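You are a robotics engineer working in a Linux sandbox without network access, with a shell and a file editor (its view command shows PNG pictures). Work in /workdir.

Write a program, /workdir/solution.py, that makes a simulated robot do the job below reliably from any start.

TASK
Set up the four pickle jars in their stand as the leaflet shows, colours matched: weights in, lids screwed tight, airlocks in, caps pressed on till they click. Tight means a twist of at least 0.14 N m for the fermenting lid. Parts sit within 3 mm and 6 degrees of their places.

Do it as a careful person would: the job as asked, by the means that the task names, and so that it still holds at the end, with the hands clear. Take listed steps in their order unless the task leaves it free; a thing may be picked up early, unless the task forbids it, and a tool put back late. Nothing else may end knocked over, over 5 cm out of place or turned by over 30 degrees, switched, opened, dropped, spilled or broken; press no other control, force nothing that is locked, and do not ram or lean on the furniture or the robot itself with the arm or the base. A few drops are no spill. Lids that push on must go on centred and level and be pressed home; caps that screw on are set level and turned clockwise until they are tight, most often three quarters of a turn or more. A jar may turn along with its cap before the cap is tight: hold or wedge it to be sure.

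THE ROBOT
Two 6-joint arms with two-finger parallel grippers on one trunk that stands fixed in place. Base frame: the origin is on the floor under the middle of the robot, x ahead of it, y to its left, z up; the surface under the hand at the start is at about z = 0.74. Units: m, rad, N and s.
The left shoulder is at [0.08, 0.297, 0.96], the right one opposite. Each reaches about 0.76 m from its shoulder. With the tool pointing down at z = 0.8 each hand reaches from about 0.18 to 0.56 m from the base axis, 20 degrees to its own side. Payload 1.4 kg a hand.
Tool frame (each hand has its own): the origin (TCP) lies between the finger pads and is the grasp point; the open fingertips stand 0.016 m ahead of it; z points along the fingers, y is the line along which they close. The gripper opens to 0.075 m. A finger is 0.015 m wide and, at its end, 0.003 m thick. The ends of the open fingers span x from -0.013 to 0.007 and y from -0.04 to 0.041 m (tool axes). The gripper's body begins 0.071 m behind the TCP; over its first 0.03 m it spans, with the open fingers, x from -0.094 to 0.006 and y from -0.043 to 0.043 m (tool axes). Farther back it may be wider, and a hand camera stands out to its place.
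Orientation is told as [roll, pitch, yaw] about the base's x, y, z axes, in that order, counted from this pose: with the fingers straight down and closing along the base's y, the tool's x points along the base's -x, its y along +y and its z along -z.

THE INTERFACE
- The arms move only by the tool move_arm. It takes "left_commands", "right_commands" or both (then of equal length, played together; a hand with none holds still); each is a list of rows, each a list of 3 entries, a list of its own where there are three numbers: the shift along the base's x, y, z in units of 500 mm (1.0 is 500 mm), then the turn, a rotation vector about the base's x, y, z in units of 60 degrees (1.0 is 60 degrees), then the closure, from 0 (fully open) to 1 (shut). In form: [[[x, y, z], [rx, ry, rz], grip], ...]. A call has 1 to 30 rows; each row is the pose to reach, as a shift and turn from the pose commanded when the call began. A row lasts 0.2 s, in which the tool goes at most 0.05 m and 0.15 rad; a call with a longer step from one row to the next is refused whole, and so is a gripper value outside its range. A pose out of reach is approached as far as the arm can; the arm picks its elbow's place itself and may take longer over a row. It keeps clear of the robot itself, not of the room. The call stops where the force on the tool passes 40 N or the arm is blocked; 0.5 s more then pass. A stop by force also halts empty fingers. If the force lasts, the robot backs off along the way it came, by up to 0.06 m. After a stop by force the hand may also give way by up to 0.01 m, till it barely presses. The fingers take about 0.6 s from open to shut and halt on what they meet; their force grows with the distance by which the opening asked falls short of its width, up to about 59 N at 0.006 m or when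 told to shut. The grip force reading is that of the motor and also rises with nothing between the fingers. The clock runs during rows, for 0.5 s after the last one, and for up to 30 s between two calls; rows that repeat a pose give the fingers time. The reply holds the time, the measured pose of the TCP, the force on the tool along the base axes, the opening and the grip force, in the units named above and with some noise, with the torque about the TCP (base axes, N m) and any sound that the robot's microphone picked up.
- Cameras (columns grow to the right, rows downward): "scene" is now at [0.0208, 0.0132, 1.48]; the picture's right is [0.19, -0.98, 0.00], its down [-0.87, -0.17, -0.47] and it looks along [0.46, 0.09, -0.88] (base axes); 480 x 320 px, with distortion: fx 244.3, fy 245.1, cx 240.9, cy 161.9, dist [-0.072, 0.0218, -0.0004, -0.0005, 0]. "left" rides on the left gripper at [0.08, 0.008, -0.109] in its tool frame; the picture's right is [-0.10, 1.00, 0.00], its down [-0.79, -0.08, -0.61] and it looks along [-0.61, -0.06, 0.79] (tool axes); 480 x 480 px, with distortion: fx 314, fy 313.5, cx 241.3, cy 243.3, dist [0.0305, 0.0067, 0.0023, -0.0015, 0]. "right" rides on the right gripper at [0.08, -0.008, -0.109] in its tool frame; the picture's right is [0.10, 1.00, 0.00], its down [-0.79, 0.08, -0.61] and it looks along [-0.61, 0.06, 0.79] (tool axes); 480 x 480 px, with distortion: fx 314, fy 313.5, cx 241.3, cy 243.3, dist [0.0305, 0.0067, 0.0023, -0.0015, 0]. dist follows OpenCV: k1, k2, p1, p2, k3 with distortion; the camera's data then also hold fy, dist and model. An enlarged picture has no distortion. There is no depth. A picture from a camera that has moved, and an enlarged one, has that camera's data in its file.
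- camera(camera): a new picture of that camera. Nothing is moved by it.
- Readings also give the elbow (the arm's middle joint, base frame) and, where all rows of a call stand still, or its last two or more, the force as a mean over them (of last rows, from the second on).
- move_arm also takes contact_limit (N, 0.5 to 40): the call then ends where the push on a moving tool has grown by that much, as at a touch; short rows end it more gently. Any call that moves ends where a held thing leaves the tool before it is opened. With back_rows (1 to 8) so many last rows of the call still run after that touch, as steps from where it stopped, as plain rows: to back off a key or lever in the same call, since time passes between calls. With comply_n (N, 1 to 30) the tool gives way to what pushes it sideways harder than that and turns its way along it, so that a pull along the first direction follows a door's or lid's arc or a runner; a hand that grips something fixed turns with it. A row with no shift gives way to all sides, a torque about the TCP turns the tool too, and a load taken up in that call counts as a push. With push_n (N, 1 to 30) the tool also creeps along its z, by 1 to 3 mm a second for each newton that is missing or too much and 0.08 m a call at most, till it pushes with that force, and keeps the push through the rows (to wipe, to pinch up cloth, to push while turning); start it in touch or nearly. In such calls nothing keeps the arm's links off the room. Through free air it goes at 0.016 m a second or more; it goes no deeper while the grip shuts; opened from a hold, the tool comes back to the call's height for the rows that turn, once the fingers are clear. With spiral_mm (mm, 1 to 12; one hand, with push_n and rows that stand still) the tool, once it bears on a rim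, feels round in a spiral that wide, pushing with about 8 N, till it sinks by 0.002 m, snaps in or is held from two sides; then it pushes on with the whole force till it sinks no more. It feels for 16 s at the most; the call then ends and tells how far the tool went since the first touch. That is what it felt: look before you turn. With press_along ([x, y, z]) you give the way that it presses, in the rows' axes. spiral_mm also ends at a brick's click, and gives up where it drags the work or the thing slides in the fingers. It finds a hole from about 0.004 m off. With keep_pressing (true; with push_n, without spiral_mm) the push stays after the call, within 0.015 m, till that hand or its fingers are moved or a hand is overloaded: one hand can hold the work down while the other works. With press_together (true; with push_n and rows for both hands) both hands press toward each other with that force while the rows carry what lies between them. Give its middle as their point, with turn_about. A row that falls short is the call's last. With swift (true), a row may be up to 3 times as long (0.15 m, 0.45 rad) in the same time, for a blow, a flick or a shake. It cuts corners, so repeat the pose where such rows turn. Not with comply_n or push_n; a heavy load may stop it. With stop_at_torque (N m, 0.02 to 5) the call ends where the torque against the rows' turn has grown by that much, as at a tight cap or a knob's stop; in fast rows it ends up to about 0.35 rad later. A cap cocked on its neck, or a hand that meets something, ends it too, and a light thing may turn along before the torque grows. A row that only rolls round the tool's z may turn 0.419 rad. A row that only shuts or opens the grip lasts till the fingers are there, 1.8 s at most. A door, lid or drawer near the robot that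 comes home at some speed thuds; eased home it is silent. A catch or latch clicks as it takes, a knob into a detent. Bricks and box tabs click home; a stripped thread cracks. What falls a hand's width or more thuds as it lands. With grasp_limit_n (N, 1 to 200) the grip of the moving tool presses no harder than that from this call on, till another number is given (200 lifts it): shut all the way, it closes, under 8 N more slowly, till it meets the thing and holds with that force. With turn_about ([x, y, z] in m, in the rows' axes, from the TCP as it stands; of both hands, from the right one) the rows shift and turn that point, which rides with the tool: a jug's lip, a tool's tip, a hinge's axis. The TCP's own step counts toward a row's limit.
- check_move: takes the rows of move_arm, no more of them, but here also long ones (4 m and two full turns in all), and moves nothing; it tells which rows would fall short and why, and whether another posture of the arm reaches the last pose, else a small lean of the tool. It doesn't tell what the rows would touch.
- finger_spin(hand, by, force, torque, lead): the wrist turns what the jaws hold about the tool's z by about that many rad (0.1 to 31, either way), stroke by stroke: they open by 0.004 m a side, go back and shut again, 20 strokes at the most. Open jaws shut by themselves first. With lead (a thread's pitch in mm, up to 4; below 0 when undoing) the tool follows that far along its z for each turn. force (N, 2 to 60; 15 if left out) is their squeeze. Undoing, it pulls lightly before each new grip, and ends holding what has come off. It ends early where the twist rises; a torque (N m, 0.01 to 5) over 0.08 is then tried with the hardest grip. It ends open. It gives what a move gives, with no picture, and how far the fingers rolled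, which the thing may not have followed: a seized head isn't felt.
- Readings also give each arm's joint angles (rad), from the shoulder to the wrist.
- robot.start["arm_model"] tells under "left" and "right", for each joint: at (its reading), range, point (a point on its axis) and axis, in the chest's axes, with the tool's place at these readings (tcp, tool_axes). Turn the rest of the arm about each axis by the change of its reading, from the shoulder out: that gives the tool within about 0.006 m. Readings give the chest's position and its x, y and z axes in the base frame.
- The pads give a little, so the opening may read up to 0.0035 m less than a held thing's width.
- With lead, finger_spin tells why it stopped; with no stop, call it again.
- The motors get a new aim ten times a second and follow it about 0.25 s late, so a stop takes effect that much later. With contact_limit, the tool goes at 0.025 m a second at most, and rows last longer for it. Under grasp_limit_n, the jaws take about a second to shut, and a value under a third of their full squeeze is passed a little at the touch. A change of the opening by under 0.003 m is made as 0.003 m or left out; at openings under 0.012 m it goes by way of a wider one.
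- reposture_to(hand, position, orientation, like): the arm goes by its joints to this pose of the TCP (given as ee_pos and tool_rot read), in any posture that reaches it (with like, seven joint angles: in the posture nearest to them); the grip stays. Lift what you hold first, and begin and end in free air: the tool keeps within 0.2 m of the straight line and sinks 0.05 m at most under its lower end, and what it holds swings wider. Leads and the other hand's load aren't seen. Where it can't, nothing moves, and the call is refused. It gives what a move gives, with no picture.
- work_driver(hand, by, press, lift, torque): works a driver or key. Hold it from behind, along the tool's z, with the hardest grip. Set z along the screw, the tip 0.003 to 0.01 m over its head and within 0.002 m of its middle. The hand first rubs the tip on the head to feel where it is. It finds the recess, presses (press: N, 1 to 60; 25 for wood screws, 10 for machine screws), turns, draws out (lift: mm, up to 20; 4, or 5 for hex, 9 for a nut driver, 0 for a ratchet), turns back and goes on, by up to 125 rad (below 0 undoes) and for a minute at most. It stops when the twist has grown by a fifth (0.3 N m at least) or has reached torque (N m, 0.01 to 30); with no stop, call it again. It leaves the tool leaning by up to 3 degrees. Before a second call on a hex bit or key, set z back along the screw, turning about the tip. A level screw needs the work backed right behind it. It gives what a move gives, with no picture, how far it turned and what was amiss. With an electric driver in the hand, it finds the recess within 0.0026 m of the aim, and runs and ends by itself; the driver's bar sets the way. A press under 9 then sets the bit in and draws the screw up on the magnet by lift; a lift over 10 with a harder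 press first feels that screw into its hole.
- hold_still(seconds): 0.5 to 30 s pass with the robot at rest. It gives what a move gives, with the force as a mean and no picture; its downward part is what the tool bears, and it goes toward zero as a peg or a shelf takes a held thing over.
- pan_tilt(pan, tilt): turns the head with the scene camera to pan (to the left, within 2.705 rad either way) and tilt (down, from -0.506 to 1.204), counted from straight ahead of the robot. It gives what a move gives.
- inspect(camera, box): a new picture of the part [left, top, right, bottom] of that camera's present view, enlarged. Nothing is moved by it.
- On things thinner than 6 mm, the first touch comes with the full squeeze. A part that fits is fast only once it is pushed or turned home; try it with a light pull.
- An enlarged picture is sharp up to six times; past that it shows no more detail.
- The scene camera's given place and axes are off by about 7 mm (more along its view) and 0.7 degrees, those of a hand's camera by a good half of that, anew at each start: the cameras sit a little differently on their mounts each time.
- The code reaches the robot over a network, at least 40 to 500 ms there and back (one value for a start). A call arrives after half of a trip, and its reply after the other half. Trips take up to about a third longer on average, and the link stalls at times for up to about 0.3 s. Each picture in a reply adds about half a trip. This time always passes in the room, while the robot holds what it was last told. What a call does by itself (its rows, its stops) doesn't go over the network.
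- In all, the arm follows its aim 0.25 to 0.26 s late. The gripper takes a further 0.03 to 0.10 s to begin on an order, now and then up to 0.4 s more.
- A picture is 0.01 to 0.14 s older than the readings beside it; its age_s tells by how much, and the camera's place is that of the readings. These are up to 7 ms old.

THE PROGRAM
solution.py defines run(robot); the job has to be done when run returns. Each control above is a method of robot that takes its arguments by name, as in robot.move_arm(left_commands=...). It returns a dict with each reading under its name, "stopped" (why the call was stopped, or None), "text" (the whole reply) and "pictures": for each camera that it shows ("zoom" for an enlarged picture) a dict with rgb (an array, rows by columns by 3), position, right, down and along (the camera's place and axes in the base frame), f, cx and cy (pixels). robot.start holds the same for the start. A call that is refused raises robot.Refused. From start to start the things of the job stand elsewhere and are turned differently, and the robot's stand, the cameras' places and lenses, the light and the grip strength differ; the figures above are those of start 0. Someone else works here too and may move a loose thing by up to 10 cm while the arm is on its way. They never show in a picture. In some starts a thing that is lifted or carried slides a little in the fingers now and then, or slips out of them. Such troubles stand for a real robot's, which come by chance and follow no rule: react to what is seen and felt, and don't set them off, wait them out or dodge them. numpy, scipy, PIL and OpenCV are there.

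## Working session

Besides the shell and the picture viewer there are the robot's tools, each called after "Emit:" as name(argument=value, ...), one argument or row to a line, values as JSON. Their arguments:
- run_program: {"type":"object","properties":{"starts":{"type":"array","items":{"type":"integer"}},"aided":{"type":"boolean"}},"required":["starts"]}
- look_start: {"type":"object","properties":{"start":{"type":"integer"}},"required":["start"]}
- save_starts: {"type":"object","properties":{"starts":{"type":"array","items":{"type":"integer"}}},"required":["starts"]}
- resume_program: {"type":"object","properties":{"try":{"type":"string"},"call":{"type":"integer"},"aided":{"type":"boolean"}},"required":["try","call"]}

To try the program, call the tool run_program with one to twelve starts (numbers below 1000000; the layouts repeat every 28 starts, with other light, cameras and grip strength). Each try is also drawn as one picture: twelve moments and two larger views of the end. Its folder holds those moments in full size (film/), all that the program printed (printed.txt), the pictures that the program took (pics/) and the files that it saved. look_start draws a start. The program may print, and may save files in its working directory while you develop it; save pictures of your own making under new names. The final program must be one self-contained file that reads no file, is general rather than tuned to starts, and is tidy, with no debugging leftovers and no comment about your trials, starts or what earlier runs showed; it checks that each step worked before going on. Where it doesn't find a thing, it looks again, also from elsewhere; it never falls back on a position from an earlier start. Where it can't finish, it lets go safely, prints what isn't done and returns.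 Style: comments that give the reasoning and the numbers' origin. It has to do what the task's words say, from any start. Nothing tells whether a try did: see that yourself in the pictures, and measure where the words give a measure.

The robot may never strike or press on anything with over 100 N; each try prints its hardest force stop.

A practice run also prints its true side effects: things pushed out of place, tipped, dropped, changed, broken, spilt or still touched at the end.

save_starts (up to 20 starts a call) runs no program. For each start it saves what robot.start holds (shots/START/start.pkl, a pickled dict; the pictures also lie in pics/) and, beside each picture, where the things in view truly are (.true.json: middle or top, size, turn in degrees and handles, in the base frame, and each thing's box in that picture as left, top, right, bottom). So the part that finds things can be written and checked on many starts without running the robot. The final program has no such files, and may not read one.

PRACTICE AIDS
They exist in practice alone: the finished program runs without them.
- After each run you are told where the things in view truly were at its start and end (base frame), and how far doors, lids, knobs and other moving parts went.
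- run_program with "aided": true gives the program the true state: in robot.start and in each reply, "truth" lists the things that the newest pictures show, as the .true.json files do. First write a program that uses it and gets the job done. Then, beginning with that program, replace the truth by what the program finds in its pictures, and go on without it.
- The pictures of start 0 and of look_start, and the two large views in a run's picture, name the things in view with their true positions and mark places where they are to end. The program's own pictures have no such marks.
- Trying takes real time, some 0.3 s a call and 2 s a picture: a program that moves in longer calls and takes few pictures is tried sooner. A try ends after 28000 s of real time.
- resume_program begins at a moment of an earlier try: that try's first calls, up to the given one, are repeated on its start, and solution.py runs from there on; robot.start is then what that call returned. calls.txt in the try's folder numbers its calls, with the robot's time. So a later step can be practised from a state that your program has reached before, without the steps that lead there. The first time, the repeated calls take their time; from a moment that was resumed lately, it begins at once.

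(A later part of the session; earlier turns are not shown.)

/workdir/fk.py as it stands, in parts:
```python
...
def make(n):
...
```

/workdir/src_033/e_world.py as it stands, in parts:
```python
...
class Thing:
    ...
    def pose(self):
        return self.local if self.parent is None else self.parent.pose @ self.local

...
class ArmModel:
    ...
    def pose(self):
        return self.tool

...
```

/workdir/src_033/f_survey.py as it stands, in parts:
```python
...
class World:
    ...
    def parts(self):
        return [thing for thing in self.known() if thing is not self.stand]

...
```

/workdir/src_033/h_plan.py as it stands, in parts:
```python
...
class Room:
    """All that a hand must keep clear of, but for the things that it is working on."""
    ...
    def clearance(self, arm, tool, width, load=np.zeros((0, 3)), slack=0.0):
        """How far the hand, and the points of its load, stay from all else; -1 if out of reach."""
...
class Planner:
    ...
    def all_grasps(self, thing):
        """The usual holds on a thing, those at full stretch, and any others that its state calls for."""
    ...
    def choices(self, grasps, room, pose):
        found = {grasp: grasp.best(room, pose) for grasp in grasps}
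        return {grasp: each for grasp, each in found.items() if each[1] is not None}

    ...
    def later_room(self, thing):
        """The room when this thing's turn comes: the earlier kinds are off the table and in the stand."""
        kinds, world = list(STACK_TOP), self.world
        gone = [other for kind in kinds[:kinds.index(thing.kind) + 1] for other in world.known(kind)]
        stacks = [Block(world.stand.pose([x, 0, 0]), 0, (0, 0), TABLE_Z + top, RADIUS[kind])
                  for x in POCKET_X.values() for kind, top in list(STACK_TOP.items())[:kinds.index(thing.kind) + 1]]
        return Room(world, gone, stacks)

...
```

View /tmp/m.png

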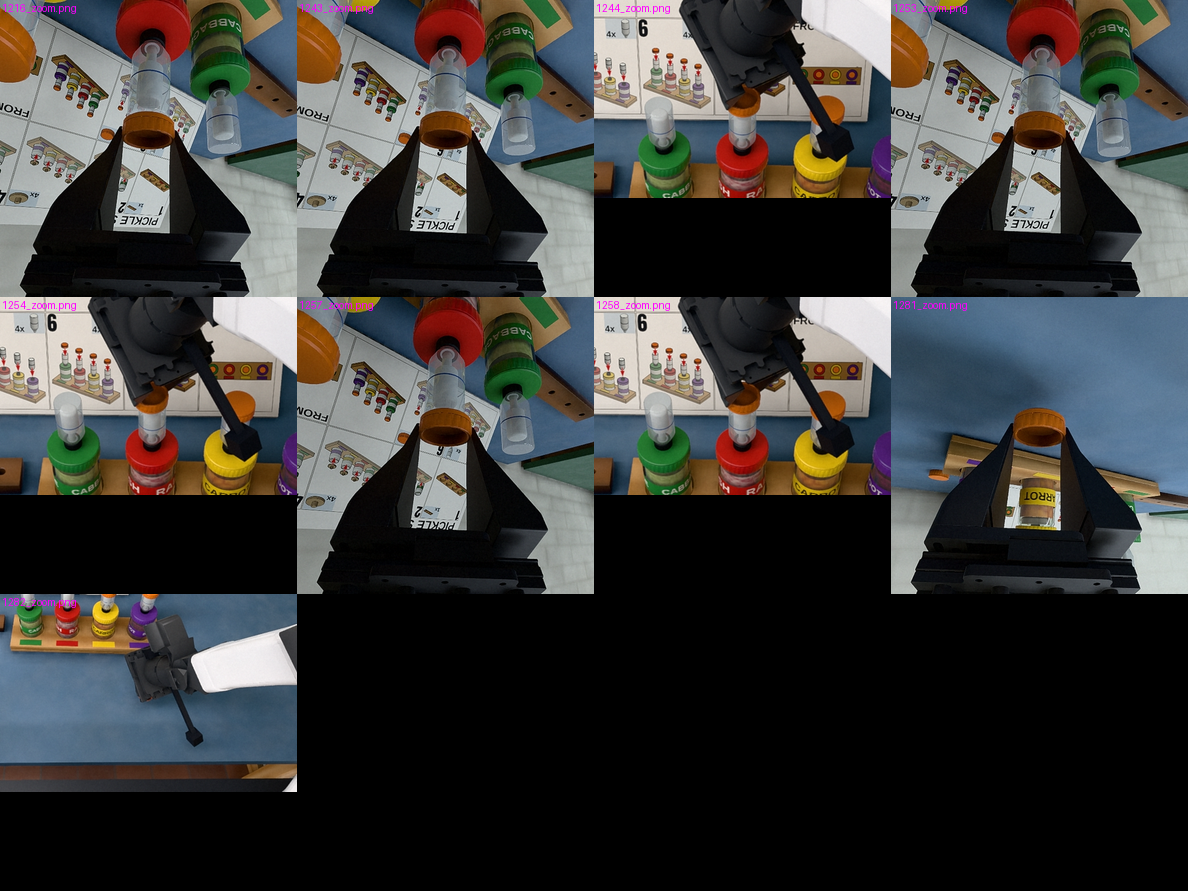

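View /workdir/runs/033_start300/film.png

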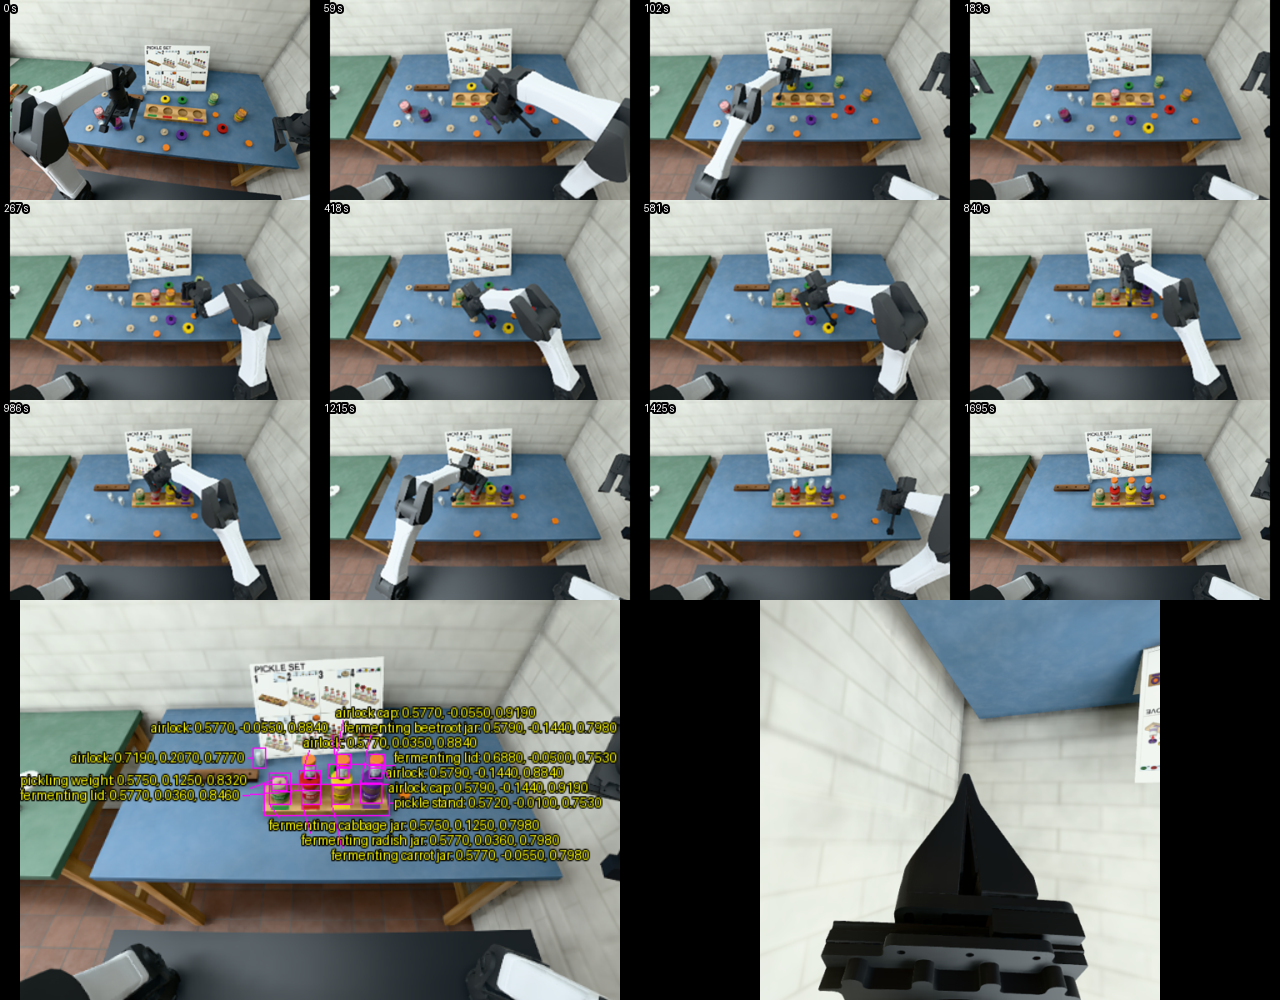

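```bash
cd /workdir; cat src/e_world.py | sed -n '95,215p'; ls runs | grep -E "start(20|48|76|104|132|160|188)$"
```

```text
    """local is its pose in the frame of its parent: the base, the hand that holds it, or what it is seated on."""

    def __init__(self, belief, kind, colour=None):
        self.belief, self.kind, self.colour = belief, kind, colour
        self.slot = belief.add(self, np.zeros(6))
        self.local = self.parent = None  # local is None while the thing is not found
        self.seat, self.fast = None, False  # the colour of its place once it is there; screwed or clicked home
        self.bound = None  # the colour of the place to which it was last carried
        self.turned = 0.0  # how far it has been screwed on
        self.set_aside = False  # whether it has been carried to a free place
        self.misses = 0  # how often in a row a close look has not found it

    def __str__(self):
        return " ".join(filter(None, (self.colour, self.kind)))

    def correct(self, change):
        if self.local is not None:
            self.local = self.local.nudged(change)

    @property
    def holder(self):
        return self.parent if isinstance(self.parent, ArmModel) else None

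    @property
    def pose(self):
        return self.local if self.parent is None else self.parent.pose @ self.local

    @property
    def middle(self):
        return self.pose(UP * HEIGHT.get(self.kind, 0.0) / 2)

    def frame(self):
        """Its pose, and how that changes with the errors."""
        if self.parent is None:
            return self.local, self.belief.slopes(self.slot, np.eye(6))
        origin, slopes = self.parent.frame()
        pose = origin @ self.local
        return pose, carried(slopes, pose.p - origin.p) + self.belief.slopes(self.slot, both(origin.R))

    def put(self, pose, doubt, parent=None):
        """It is now at this pose; doubt is the covariance against its parent. Both in the base frame."""
        self.parent, self.local = parent, pose if parent is None else parent.pose.inv() @ pose
        self.loosen(doubt, 0.0)

    def leave(self, pose, doubt):
        """It is let go on the table at this pose, and keeps the errors of the hand that held it."""
        origin, slopes = self.parent.frame()
        self.parent, self.local = None, pose
        self.belief.define(self.slot, carried(slopes, pose.p - origin.p), doubt)

    def forget(self):
        self.local, self.parent, self.seat, self.fast = None, None, None, False

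    def loosen(self, doubt, keep=1.0):
        axes = np.eye(6) if self.parent is None else both(self.parent.pose.R)
        self.belief.fade(self.slot, keep, axes.T @ doubt @ axes)

    def freedom(self):
        """The covariance of the ways in which it can have shifted since it was last seen."""
        if self.parent is None:
            return sliding(self.kind, self.local, 0.003)
        if not self.holder:
            return spread(0.0007, 0.0003, 0.3 * DEG)
        # Between the pads it can slide down, and pivot about the line from pad to pad, but hardly move otherwise.
        tool = self.holder.tool
        pivot = carried(np.r_[0, 0, 0, 3 * DEG * tool.R[:, 1]][:, None], self.pose.p - tool(self.holder.grasp.point))
        return spread(0, 0.003, 0) + pivot @ pivot.T + in_frame(tool, [0.0007, 0.0002, 0.0007, DEG, 0, DEG])


def sliding(kind, pose, shift):
    """The covariance of a thing that rests on the table; turning shows only on long ones."""
    turns = kind == "stand" or is_lying(pose)
    return spread(shift, 1e-4, 0.1 * DEG, turns * shift / (0.2 if kind == "stand" else 0.03))


class ArmModel:
    """Where a hand truly is. errors: a twist of the arm's base, each joint's offset, its give under
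    torque, and a play that is new whenever that joint has moved; the camera's mount comes last. Usual
    values and spreads are from fitting this model to pictures of the table from many postures."""
    PLAY = np.array([0.12, 0.07, 0.07, 0.1, 0.1, 0.1]) * DEG

    def __init__(self, belief, hand, reading):
        self.belief, self.hand, self.load, self.gain = belief, hand, 0.0, np.ones(3)
        self.errors, self.tips = np.zeros(24), []
        self.errors[4] = -1.0 * DEG
        self.errors[12:18] = np.array([0, 0.04, 0.08, 0.3, 0.15, 0.15]) * DEG
        sigmas = np.r_[0.012, 0.005, 0.005, np.array([0.4, 0.5, 0.4, 0.6, 0.6, 0.6, 2.8, 2.8, 2.8]) * DEG,
                       0.6 * self.errors[12:18], self.PLAY, [0.004] * 3, [0.4 * DEG] * 3]
        self.slot = belief.add(self, sigmas)
        self.q = joints_for(hand, self.read_pose(reading))
        self.mount = self.read_pose(reading).inv() @ Picture(reading["pictures"][hand]).told
        self.read(reading)

    def read_pose(self, reading):
        R = Rotation.from_euler("xyz", reading[self.hand + "_tool_rot"]).as_matrix()
        return Pose(reading[self.hand + "_ee_pos"], R @ TOOL_DOWN)

    def read(self, reading):
        q = joints_for(self.hand, self.read_pose(reading))
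        keep = np.exp(-np.maximum(np.abs(q - self.q) - 0.001, 0) / 0.03)
        self.errors[18:] *= keep
        start = self.slot.start
        self.belief.fade(slice(start + 18, start + 24), keep, np.diag((1 - keep ** 2) * self.PLAY ** 2))
        self.q, self.width = q, reading[self.hand + "_width"]
        self.force, self.torque = (np.array(reading[self.hand + key]) for key in ("_ft_force", "_ft_torque"))
        self.correct(np.zeros(30))

    def correct(self, change):
        self.errors += change[:24]
        self.mount = self.mount.nudged(change[24:])
        self.base = Pose().turned_about(yaw_axis(self.hand), self.errors[3:6]).moved(self.errors[:3])
        self.posture = Posture(self.hand, self.q + self.deflection(self.q))
        self.tool = self.base @ self.posture.tool

    @property
    def pose(self):
        return self.tool

    def deflection(self, q):
        return self.errors[6:12] + self.errors[12:18] * Posture(self.hand, q).gravity(self.load) + self.errors[18:]

021_start132
028_start160
```

```bash
cd /workdir && grep "PLAN" runs/028_start160/trace.txt | cut -c1-110 | head -24; cat > /tmp/a.py <<'EOF'
from fk import *
import sys
runs=sorted(glob.glob('runs/028_*')+glob.glob('runs/030_*')+glob.glob('runs/026_*'))
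def one(run):
    run=run[5:]
    try: R,j=make(run)
    except Exception as e: return f'{run} {e!r}'
    pl,W=j.planner,j.world; out=[]
    for t in W.parts():
        if t.kind=='jar' or t.local is None: continue
        later=pl.later_room(t); G=pl.all_grasps(t)
        a=pl.choices(G,later,t.pose)
        now=pl.choices(G,Room(W,[t]),t.pose)
        ca=min((c for c,_ in a.values()),default=99); cn=min((c for c,_ in now.values()),default=99)
        if ca>2.0:
            gap=max((later.clearance(g.arm,tool,g.hold.opening,slack=0.03) for g,(c,tool) in a.items()),default=0)
            out.append(f"{t.kind[0]}({t.pose.p[0]:.2f},{t.pose.p[1]:.2f}) now {cn:.1f} later {ca:.1f} n{len(a)} gap{gap*1e3:.0f}")
    return f"{run} L{int(run.split('start')[1])%28} "+'; '.join(out)
from multiprocessing import Pool
for l in Pool(8).imap(one,runs): print(l)
EOF
nproc; python3 - < /tmp/a.py
```

```text
36 PLAN green lid [ 0.7003 -0.0404  0.74  ] None right 40 True 1.75 False
53 PLAN green lid [ 0.6795 -0.0421  0.74  ] None right 45 True 6.26 False
76 PLAN yellow lid [0.6924 0.0727 0.7399] None left 45 True 4.15 False
97 PLAN red jar [0.5026 0.4429 0.74  ] red left 30 True 0.78 True
126 PLAN yellow jar [ 0.5999 -0.3857  0.74  ] yellow right 40 True 1.22 True
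152 PLAN purple jar [0.4514 0.3176 0.74  ] purple right 70 True 4.15 True
190 PLAN green jar [ 0.7071 -0.2335  0.7401] green right 60 True 4.24 True
214 PLAN weight [0.394  0.1762 0.74  ] green left 25 True 0.56 True
248 PLAN weight [0.454  0.0512 0.74  ] purple right 30 True 0.72 True
286 PLAN weight [0.4197 0.4861 0.74  ] red left 30 True 1.02 True
317 PLAN weight [0.6855 0.4935 0.74  ] yellow left 45 True 2.04 True
342 PLAN purple lid [ 0.4469 -0.0463  0.7399] purple right 30 True 0.78 True
368 PLAN screw right 35 23
427 PLAN yellow lid [ 0.3948 -0.1952  0.7406] yellow right 35 True 1.26 True
454 PLAN screw left 50 18
479 PLAN screw right 35 15
553 PLAN red lid [ 0.5164 -0.2794  0.74  ] red right 40 True 1.77 True
585 PLAN screw left 35 17
651 PLAN green lid [ 0.384  -0.3734  0.7401] green right 15 True 4.13 False
680 PLAN green lid [ 0.3977 -0.1197  0.7401] green left 30 True 0.9 True
707 PLAN screw left 30 23
763 PLAN airlock [0.4296 0.3981 0.74  ] green left 30 True 0.71 True
795 PLAN airlock [0.5495 0.2427 0.74  ] red left 35 True 1.06 True
828 PLAN airlock [0.5772 0.3107 0.74  ] yellow left 45 True 1.54 True
2
026_start113 L1 l(0.67,-0.08) now 3.0 later 99.0 n0 gap0
026_start114 L2 a(0.64,0.01) now 1.3 later 99.0 n0 gap0
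026_start115 L3 l(0.21,0.05) now 3.6 later 3.2 n4 gap8
026_start116 L4 a(0.79,0.41) now 7.3 later 7.3 n3 gap8
026_start117 L5 
026_start118 L6 
026_start119 L7 w(0.18,0.20) now 2.9 later 2.9 n2 gap8; w(0.21,0.36) now 3.0 later 3.0 n2 gap17; l(0.59,0.02) now 3.3 later 99.0 n0 gap0
026_start122 L10 
026_start123 L11 w(0.74,0.36) now 6.3 later 6.3 n2 gap4
026_start124 L12 c(0.62,0.01) now 0.7 later 3.2 n4 gap6
026_start135 L23 a(0.60,0.24) now 4.3 later 2.8 n5 gap10
026_start139 L27 l(0.64,-0.05) now 0.8 later 99.0 n0 gap0; a(0.78,0.22) now 5.5 later 5.5 n2 gap8
028_start140 L0 
028_start148 L8 w(0.76,0.35) now 19.4 later 19.4 n1 gap4; l(0.65,0.12) now 0.8 later 3.1 n1 gap6
028_start149 L9 
028_start153 L13 l(0.62,-0.02) now 0.8 later 5.0 n2 gap6; c(0.58,-0.16) now 0.3 later 5.1 n3 gap12
028_start154 L14 l(0.60,-0.00) now 0.9 later 99.0 n0 gap0; a(0.75,0.30) now 2.2 later 2.2 n2 gap18; c(0.63,-0.13) now 0.7 later 99.0 n0 gap0
028_start155 L15 
028_start156 L16 
028_start157 L17 a(0.76,0.28) now 2.8 later 2.6 n13 gap14
028_start158 L18 l(0.21,-0.19) now 3.3 later 3.2 n3 gap16; l(0.22,0.02) now 2.6 later 2.6 n4 gap12; a(0.56,-0.04) now 0.9 later 99.0 n0 gap0
028_start159 L19 w(0.72,0.40) now 5.2 later 5.2 n2 gap8; c(0.63,-0.07) now 1.1 later 3.3 n1 gap5
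028_start160 L20 l(0.70,-0.04) now 99.0 later 99.0 n0 gap0; l(0.69,0.07) now 3.2 later 99.0 n0 gap0
028_start161 L21 a(0.63,0.32) now 2.5 later 2.4 n4 gap55
030_start170 L2 a(0.64,0.01) now 1.3 later 99.0 n0 gap0
030_start171 L3 l(0.20,0.05) now 3.6 later 3.6 n3 gap7
030_start172 L4 a(0.82,0.44) now 99.0 later 99.0 n0 gap0
030_start175 L7 w(0.20,0.19) now 2.6 later 2.6 n2 gap11; w(0.23,0.35) now 3.0 later 2.9 n2 gap11; l(0.60,-0.00) now 3.3 later 99.0 n0 gap0
030_start179 L11 w(0.75,0.36) now 99.0 later 99.0 n0 gap0
030_start184 L16 
030_start190 L22 
030_start191 L23 a(0.61,0.24) now 4.3 later 2.7 n5 gap11
030_start192 L24 w(0.21,0.00) now 2.5 later 2.4 n18 gap24; l(0.22,0.12) now 2.5 later 2.2 n6 gap20
030_start193 L25 l(0.59,-0.17) now 0.4 later 2.7 n14 gap8
030_start194 L26 
030_start195 L27 l(0.64,-0.05) now 0.8 later 99.0 n0 gap0; a(0.77,0.22) now 5.5 later 5.5 n3 gap8
```

```bash
cd /workdir && cat src/b_shapes.py; sed -n '60,115p' src/d_model.py
```

```text
# ------------------------------------------------------------------------------------------------
# What the things look like. Sizes are measured in enlarged pictures; a thing's frame has its
# origin in the middle of its foot and z along its axis.
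# ------------------------------------------------------------------------------------------------

# Colours (RGB) of lit tops, sampled from pictures. The pickles: cabbage, radish, carrot, beetroot.
PAINT = {"green": (48, 158, 72), "red": (215, 40, 40), "yellow": (245, 215, 70), "purple": (120, 50, 190),
         "orange": (245, 140, 55), "wood": (230, 175, 110), "clay": (228, 208, 178), "rack": (158, 112, 56),
         "black": (38, 38, 42), "white": (235, 238, 240), "ring": (45, 85, 150),
         "table": (100, 140, 185), "wall": (225, 228, 230)}
PICKLE = {"green": (190, 212, 150), "red": (225, 170, 178), "yellow": (228, 155, 85), "purple": (130, 58, 105)}
SHADE = 0.68  # walls look about this much darker than tops

HEIGHT = {"jar": 0.095, "weight": 0.023, "lid": 0.026, "airlock": 0.074, "cap": 0.013}
RADIUS = {"jar": 0.028, "weight": 0.0215, "lid": 0.030, "airlock": 0.015, "cap": 0.018}

# The stand and the empty rack are boxes. The stand has a round pocket behind each coloured label.
STAND_LOW, STAND_HIGH = np.array([-0.185, -0.056, 0.003]), np.array([0.185, 0.042, 0.0261])
RACK_LOW, RACK_HIGH = np.array([-0.115, -0.022, 0.0]), np.array([0.115, 0.022, 0.018])
POCKET_X = dict(zip(COLOURS, (-0.135, -0.045, 0.045, 0.135)))
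POCKET_R = 0.0291
LABEL_Y, LABEL_HALF = -0.0435, (0.027, 0.008)


@functools.lru_cache(None)
def solids(kind, colour):
    """A round thing as cone frusta: (lower radius, upper radius, lower z, upper z, wall colour,
    end colour or None for a sleeve, how much it hides)."""
    def bevelled(r, z0, z1, paint):
        paint = np.array(paint, float)
        return [(r, r, z0, z1 - 0.0008, SHADE * paint, paint, 1), (r, r - 0.0008, z1 - 0.0008, z1, paint, paint, 1)]

    if kind == "jar":  # the glass hardly shows; the pickles and the band do
        pickle = np.array(PICKLE[colour], float)
        return [(0.0245, 0.0249, 0.0015, 0.0697, 0.5 * pickle + (15, 35, 40), pickle, 1),
                (0.0281, 0.0281, 0.0298, 0.0536, 0.8 * np.array(PAINT[colour]), None, 1)]
    if kind == "weight":
        clay = np.array(PAINT["clay"], float)
        return [(0.0216, 0.0216, 0.001, 0.0085, SHADE * clay, clay, 1)] + bevelled(0.007, 0.0085, 0.023, clay)
    if kind == "lid":
        return bevelled(0.030, 0.0, 0.016, PAINT[colour]) + bevelled(0.0102, 0.016, 0.026, PAINT["black"])
    if kind == "cap":
        return bevelled(0.018, 0.0003, 0.0129, PAINT["orange"])
    white = np.array(PAINT["white"], float)  # an airlock: stem, inner bell, blue ring, clear shell
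    return [(0.0044, 0.0044, 0.0004, 0.0116, 0.65 * white, 0.65 * white, 1),
            (0.0095, 0.0095, 0.032, 0.060, 0.85 * white, white, 1),
            (0.015, 0.015, 0.0444, 0.0457, np.array(PAINT["ring"], float), None, 1),
            (0.009, 0.0149, 0.0116, 0.0234, 0.9 * white, None, 0.35),
            (0.0149, 0.0148, 0.0234, 0.0736, 0.9 * white, white, 0.35)]


def outline(kind, colour, eye, spacing):
    """Points and tangents (own frame) along all that may show as an edge from eye."""
    points, tangents = [], []

    def line(a, b):
        a, b = np.array(a, float), np.array(b, float)
        n = max(1, round(norm(b - a) / spacing))
        points.append(a + (np.arange(n)[:, None] + 0.5) / n * (b - a))
        tangents.append(np.tile(unit(b - a), (n, 1)))

    def ring(x, r, z):
        n = max(8, round(2 * np.pi * r / spacing))
        c, s = np.cos(np.arange(n) * 2 * np.pi / n), np.sin(np.arange(n) * 2 * np.pi / n)
        points.append(np.c_[x + r * c, r * s, np.full(n, z)])
        tangents.append(np.c_[-s, c, np.zeros(n)])

    def rectangle(x0, y0, x1, y1, z):
        corners = [(x0, y0, z), (x1, y0, z), (x1, y1, z), (x0, y1, z)]
        for i in range(4):
            line(corners[i - 1], corners[i])

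    if kind == "stand":
        top = STAND_HIGH[2]
        rectangle(*STAND_LOW[:2], *STAND_HIGH[:2], top)
        for x in POCKET_X.values():
            rectangle(x - LABEL_HALF[0], LABEL_Y - LABEL_HALF[1], x + LABEL_HALF[0], LABEL_Y + LABEL_HALF[1], top)
            ring(x, POCKET_R, top)
    else:
        for r0, r1, z0, z1, *_ in solids(kind, colour):
            ring(0, r0, z0)
            ring(0, r1, z1)
            # A wall's silhouette lies where the plane through the eye touches it.
            reach = (r0 + (r1 - r0) * (eye[2] - z0) / (z1 - z0)) / (norm(eye[:2]) + 1e-9)
            if abs(reach) < 1 and z1 - z0 > 0.003:
                for a in np.arctan2(eye[1], eye[0]) + np.array([-1, 1]) * np.arccos(reach):
                    line((r0 * np.cos(a), r0 * np.sin(a), z0), (r1 * np.cos(a), r1 * np.sin(a), z1))
    return np.vstack(points), np.vstack(tangents)


def hit_frustum(o, d, r0, r1, z0, z1, closed):
    """Distances at which the rays o + t d first meet a frustum, and whether at an end."""
    k = (r1 - r0) / (z1 - z0)
    rho = r0 + k * (o[2] - z0)
    a = d[:, 0] ** 2 + d[:, 1] ** 2 - (k * d[:, 2]) ** 2
    b = o[0] * d[:, 0] + o[1] * d[:, 1] - k * d[:, 2] * rho
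    square = b * b - a * (o[0] ** 2 + o[1] ** 2 - rho ** 2)
    t = (-b - np.sqrt(np.abs(square))) / (a + 1e-15)
    z = o[2] + t * d[:, 2]
    t = np.where((square > 0) & (t > 0) & (z >= z0) & (z <= z1), t, np.inf)
    at_end = np.zeros(len(d), bool)
    if closed and not z0 < o[2] < z1:
        r, z = (r1, z1) if o[2] > z1 else (r0, z0)
        te = (z - o[2]) / (d[:, 2] + 1e-15)
        at_end = (te > 0) & ((o[0] + te * d[:, 0]) ** 2 + (o[1] + te * d[:, 1]) ** 2 < r * r)
        t = np.where(at_end, te, t)
    return t, at_end


def hit_box(o, d, low, high):
    t0, t1 = (low - o) / (d + 1e-15), (high - o) / (d + 1e-15)
    enter, leave = np.minimum(t0, t1).max(1), np.maximum(t0, t1).min(1)
    return np.where((enter < leave) & (enter > 0), enter, np.inf)


def stand_colours(points):
    colours = np.tile(np.array(PAINT["wood"], float), (len(points), 1))
    on_top = points[:, 2] > STAND_HIGH[2] - 1e-6
    for colour, x in POCKET_X.items():
        label = (np.abs(points[:, 0] - x) < LABEL_HALF[0]) & (np.abs(points[:, 1] - LABEL_Y) < LABEL_HALF[1])
        colours[label & on_top] = PAINT[colour]
        colours[np.hypot(points[:, 0] - x, points[:, 1]) < POCKET_R] *= 0.8
    colours[~on_top] *= SHADE
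    return colours


def is_lying(pose):
    return abs(pose.z[2]) < 0.7


def cast(eye, rays, scene, behind=PAINT["table"]):
    """Distance and colour of what each ray meets. scene: a list of (kind, colour, pose)."""
    depth = np.full(len(rays), np.inf)
    seen = np.zeros((len(rays), 3)) + behind
    veils = []
    for kind, colour, pose in scene:
        o, d = (eye - pose.p) @ pose.R, rays @ pose.R
        if kind == "stand":
            t = hit_box(o, d, STAND_LOW, STAND_HIGH)
            near = t < depth
            depth[near], seen[near] = t[near], stand_colours(o + t[near, None] * d[near])
            continue
        if kind == "rack":
            t = hit_box(o, d, RACK_LOW, RACK_HIGH)
            near = t < depth
            on_top = o[2] + t[near, None] * d[near, 2:] > RACK_HIGH[2] - 1e-6
            depth[near], seen[near] = t[near], np.where(on_top, 1, SHADE) * PAINT["rack"]
            continue
        middle = UP * HEIGHT[kind] / 2 - o
        if (middle @ middle - (d @ middle) ** 2).min() > RADIUS[kind] ** 2 + HEIGHT[kind] ** 2 / 4:
            continue
        for r0, r1, z0, z1, wall, end, hides in solids(kind, colour):
            t, at_end = hit_frustum(o, d, r0, r1, z0, z1, end is not None)
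            paint = np.where(at_end[:, None], wall if end is None else end, wall)
            if hides < 1:  # on its side, the shell is lit from above and looks milky
                veils.append((t, paint, 0.9 if is_lying(pose) else hides))
            else:
                near = t < depth
                depth[near], seen[near] = t[near], paint[near]
    for t, paint, hides in veils:
        near = t < depth - 2e-4
        seen[near] += hides * (paint[near] - seen[near])
    return depth, seen
        places = np.vstack([self.points[2:5], (self.points[5] + self.tool.p) / 2, self.tool.p])
        beyond = np.arange(6)[:, None] <= np.array([1, 2, 3, 5, 5])
        levers = ((places - self.points[:, None]) * (beyond * np.r_[9.81 * MASSES, load])[..., None]).sum(1)
        return self.axes[:, 1] * levers[:, 0] - self.axes[:, 0] * levers[:, 1]


def joints_for(hand, tool, least_elbow=0.0):
    """The joint angles, elbow up, that give this pose. One that is too far away is drawn inward."""
    s = SIDE[hand]
    wrist = tool(WRIST_IN_TOOL) - yaw_axis(hand)
    yaw = np.arctan2(wrist[1], wrist[0])
    R = about(2, -yaw) @ tool.R
    sway, pitch = np.arcsin(np.clip(R[1, 2], -1, 1)), np.arctan2(-R[0, 2], -R[2, 2])
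    out = np.hypot(*wrist[:2]) - SHOULDER_AHEAD + WRIST_DROP * np.sin(pitch)
    up = wrist[2] + WRIST_DROP * np.cos(pitch)
    fore, straight = norm(FOREARM), np.arctan2(FOREARM[2], FOREARM[0])
    squares, product = UPPER_ARM ** 2 + fore ** 2, 2 * UPPER_ARM * fore
    out = min(out, np.sqrt(max(squares + product * np.cos(max(least_elbow - straight, 0)) - up ** 2, 0)))
    bend = np.arccos(np.clip((out ** 2 + up ** 2 - squares) / product, -1, 1))
    shoulder = np.arctan2(out, up) - np.arctan2(fore * np.sin(bend), UPPER_ARM + fore * np.cos(bend))
    elbow = bend + straight
    rest = about(0, -sway) @ about(1, -pitch) @ R @ TOOL_DOWN
    return np.array([s * yaw, shoulder, elbow, pitch + np.pi - shoulder - elbow, np.pi / 2 - s * sway,
                     -s * np.arctan2(rest[1, 0], rest[0, 0])])


def leaning(heading, tilt):
    """Tool axes with the fingers closing level, and leaning by tilt from straight down toward heading."""
    return about(2, heading) @ about(1, -tilt) @ TOOL_DOWN


def lattice(xs, ys, zs):
    return np.array(list(itertools.product(xs, ys, zs)), float)


def finger_points(width, side, margin=0.0):
    """Points along the edges of one finger, a wedge that grows from its tip, in the tool's frame."""
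    rings = []
    for z, back in FINGER_EDGE:
        xs = np.linspace(back - margin, 0.007 + margin, 2 + int(-back / 0.018))
        ys = width / 2 + np.array([-margin, 0.003 + 0.33 * (0.016 - z) + margin])
        rings.append(lattice(xs, side * ys, [z + margin]))
    return np.vstack(rings)


# The gripper's body, the camera and its stalk, as points on their hulls, from the same picture.
BODY = np.vstack([lattice(np.linspace(-0.096, 0.007, 6), np.linspace(-0.063, 0.063, 7), [-0.056]),
                  lattice(np.linspace(-0.096, 0.007, 4), (-0.04, 0, 0.04), [-0.085])])
CAMERA = np.array([(x, y, z) for x, z in ((0.068, -0.122), (0.084, -0.105), (0.1, -0.119), (0.084, -0.135))
                   for y in (-0.02, 0.02)])
BRACKET = lattice((-0.015, 0.005, 0.025, 0.045), (-0.012, 0.012), (-0.115, -0.127))
BULK = np.vstack([BODY, CAMERA, BRACKET])
LINK_RADIUS = 0.045
# The plate that carries the arms: its top front corner, as far as check_move keeps a hand off it, and its hull.
PLATE_CORNER = np.array([0.165, 0.43, 0.87])
PLATE = lattice((0.05, 0.11, 0.175), np.linspace(-0.38, 0.38, 20), (0.83, 0.853))
```

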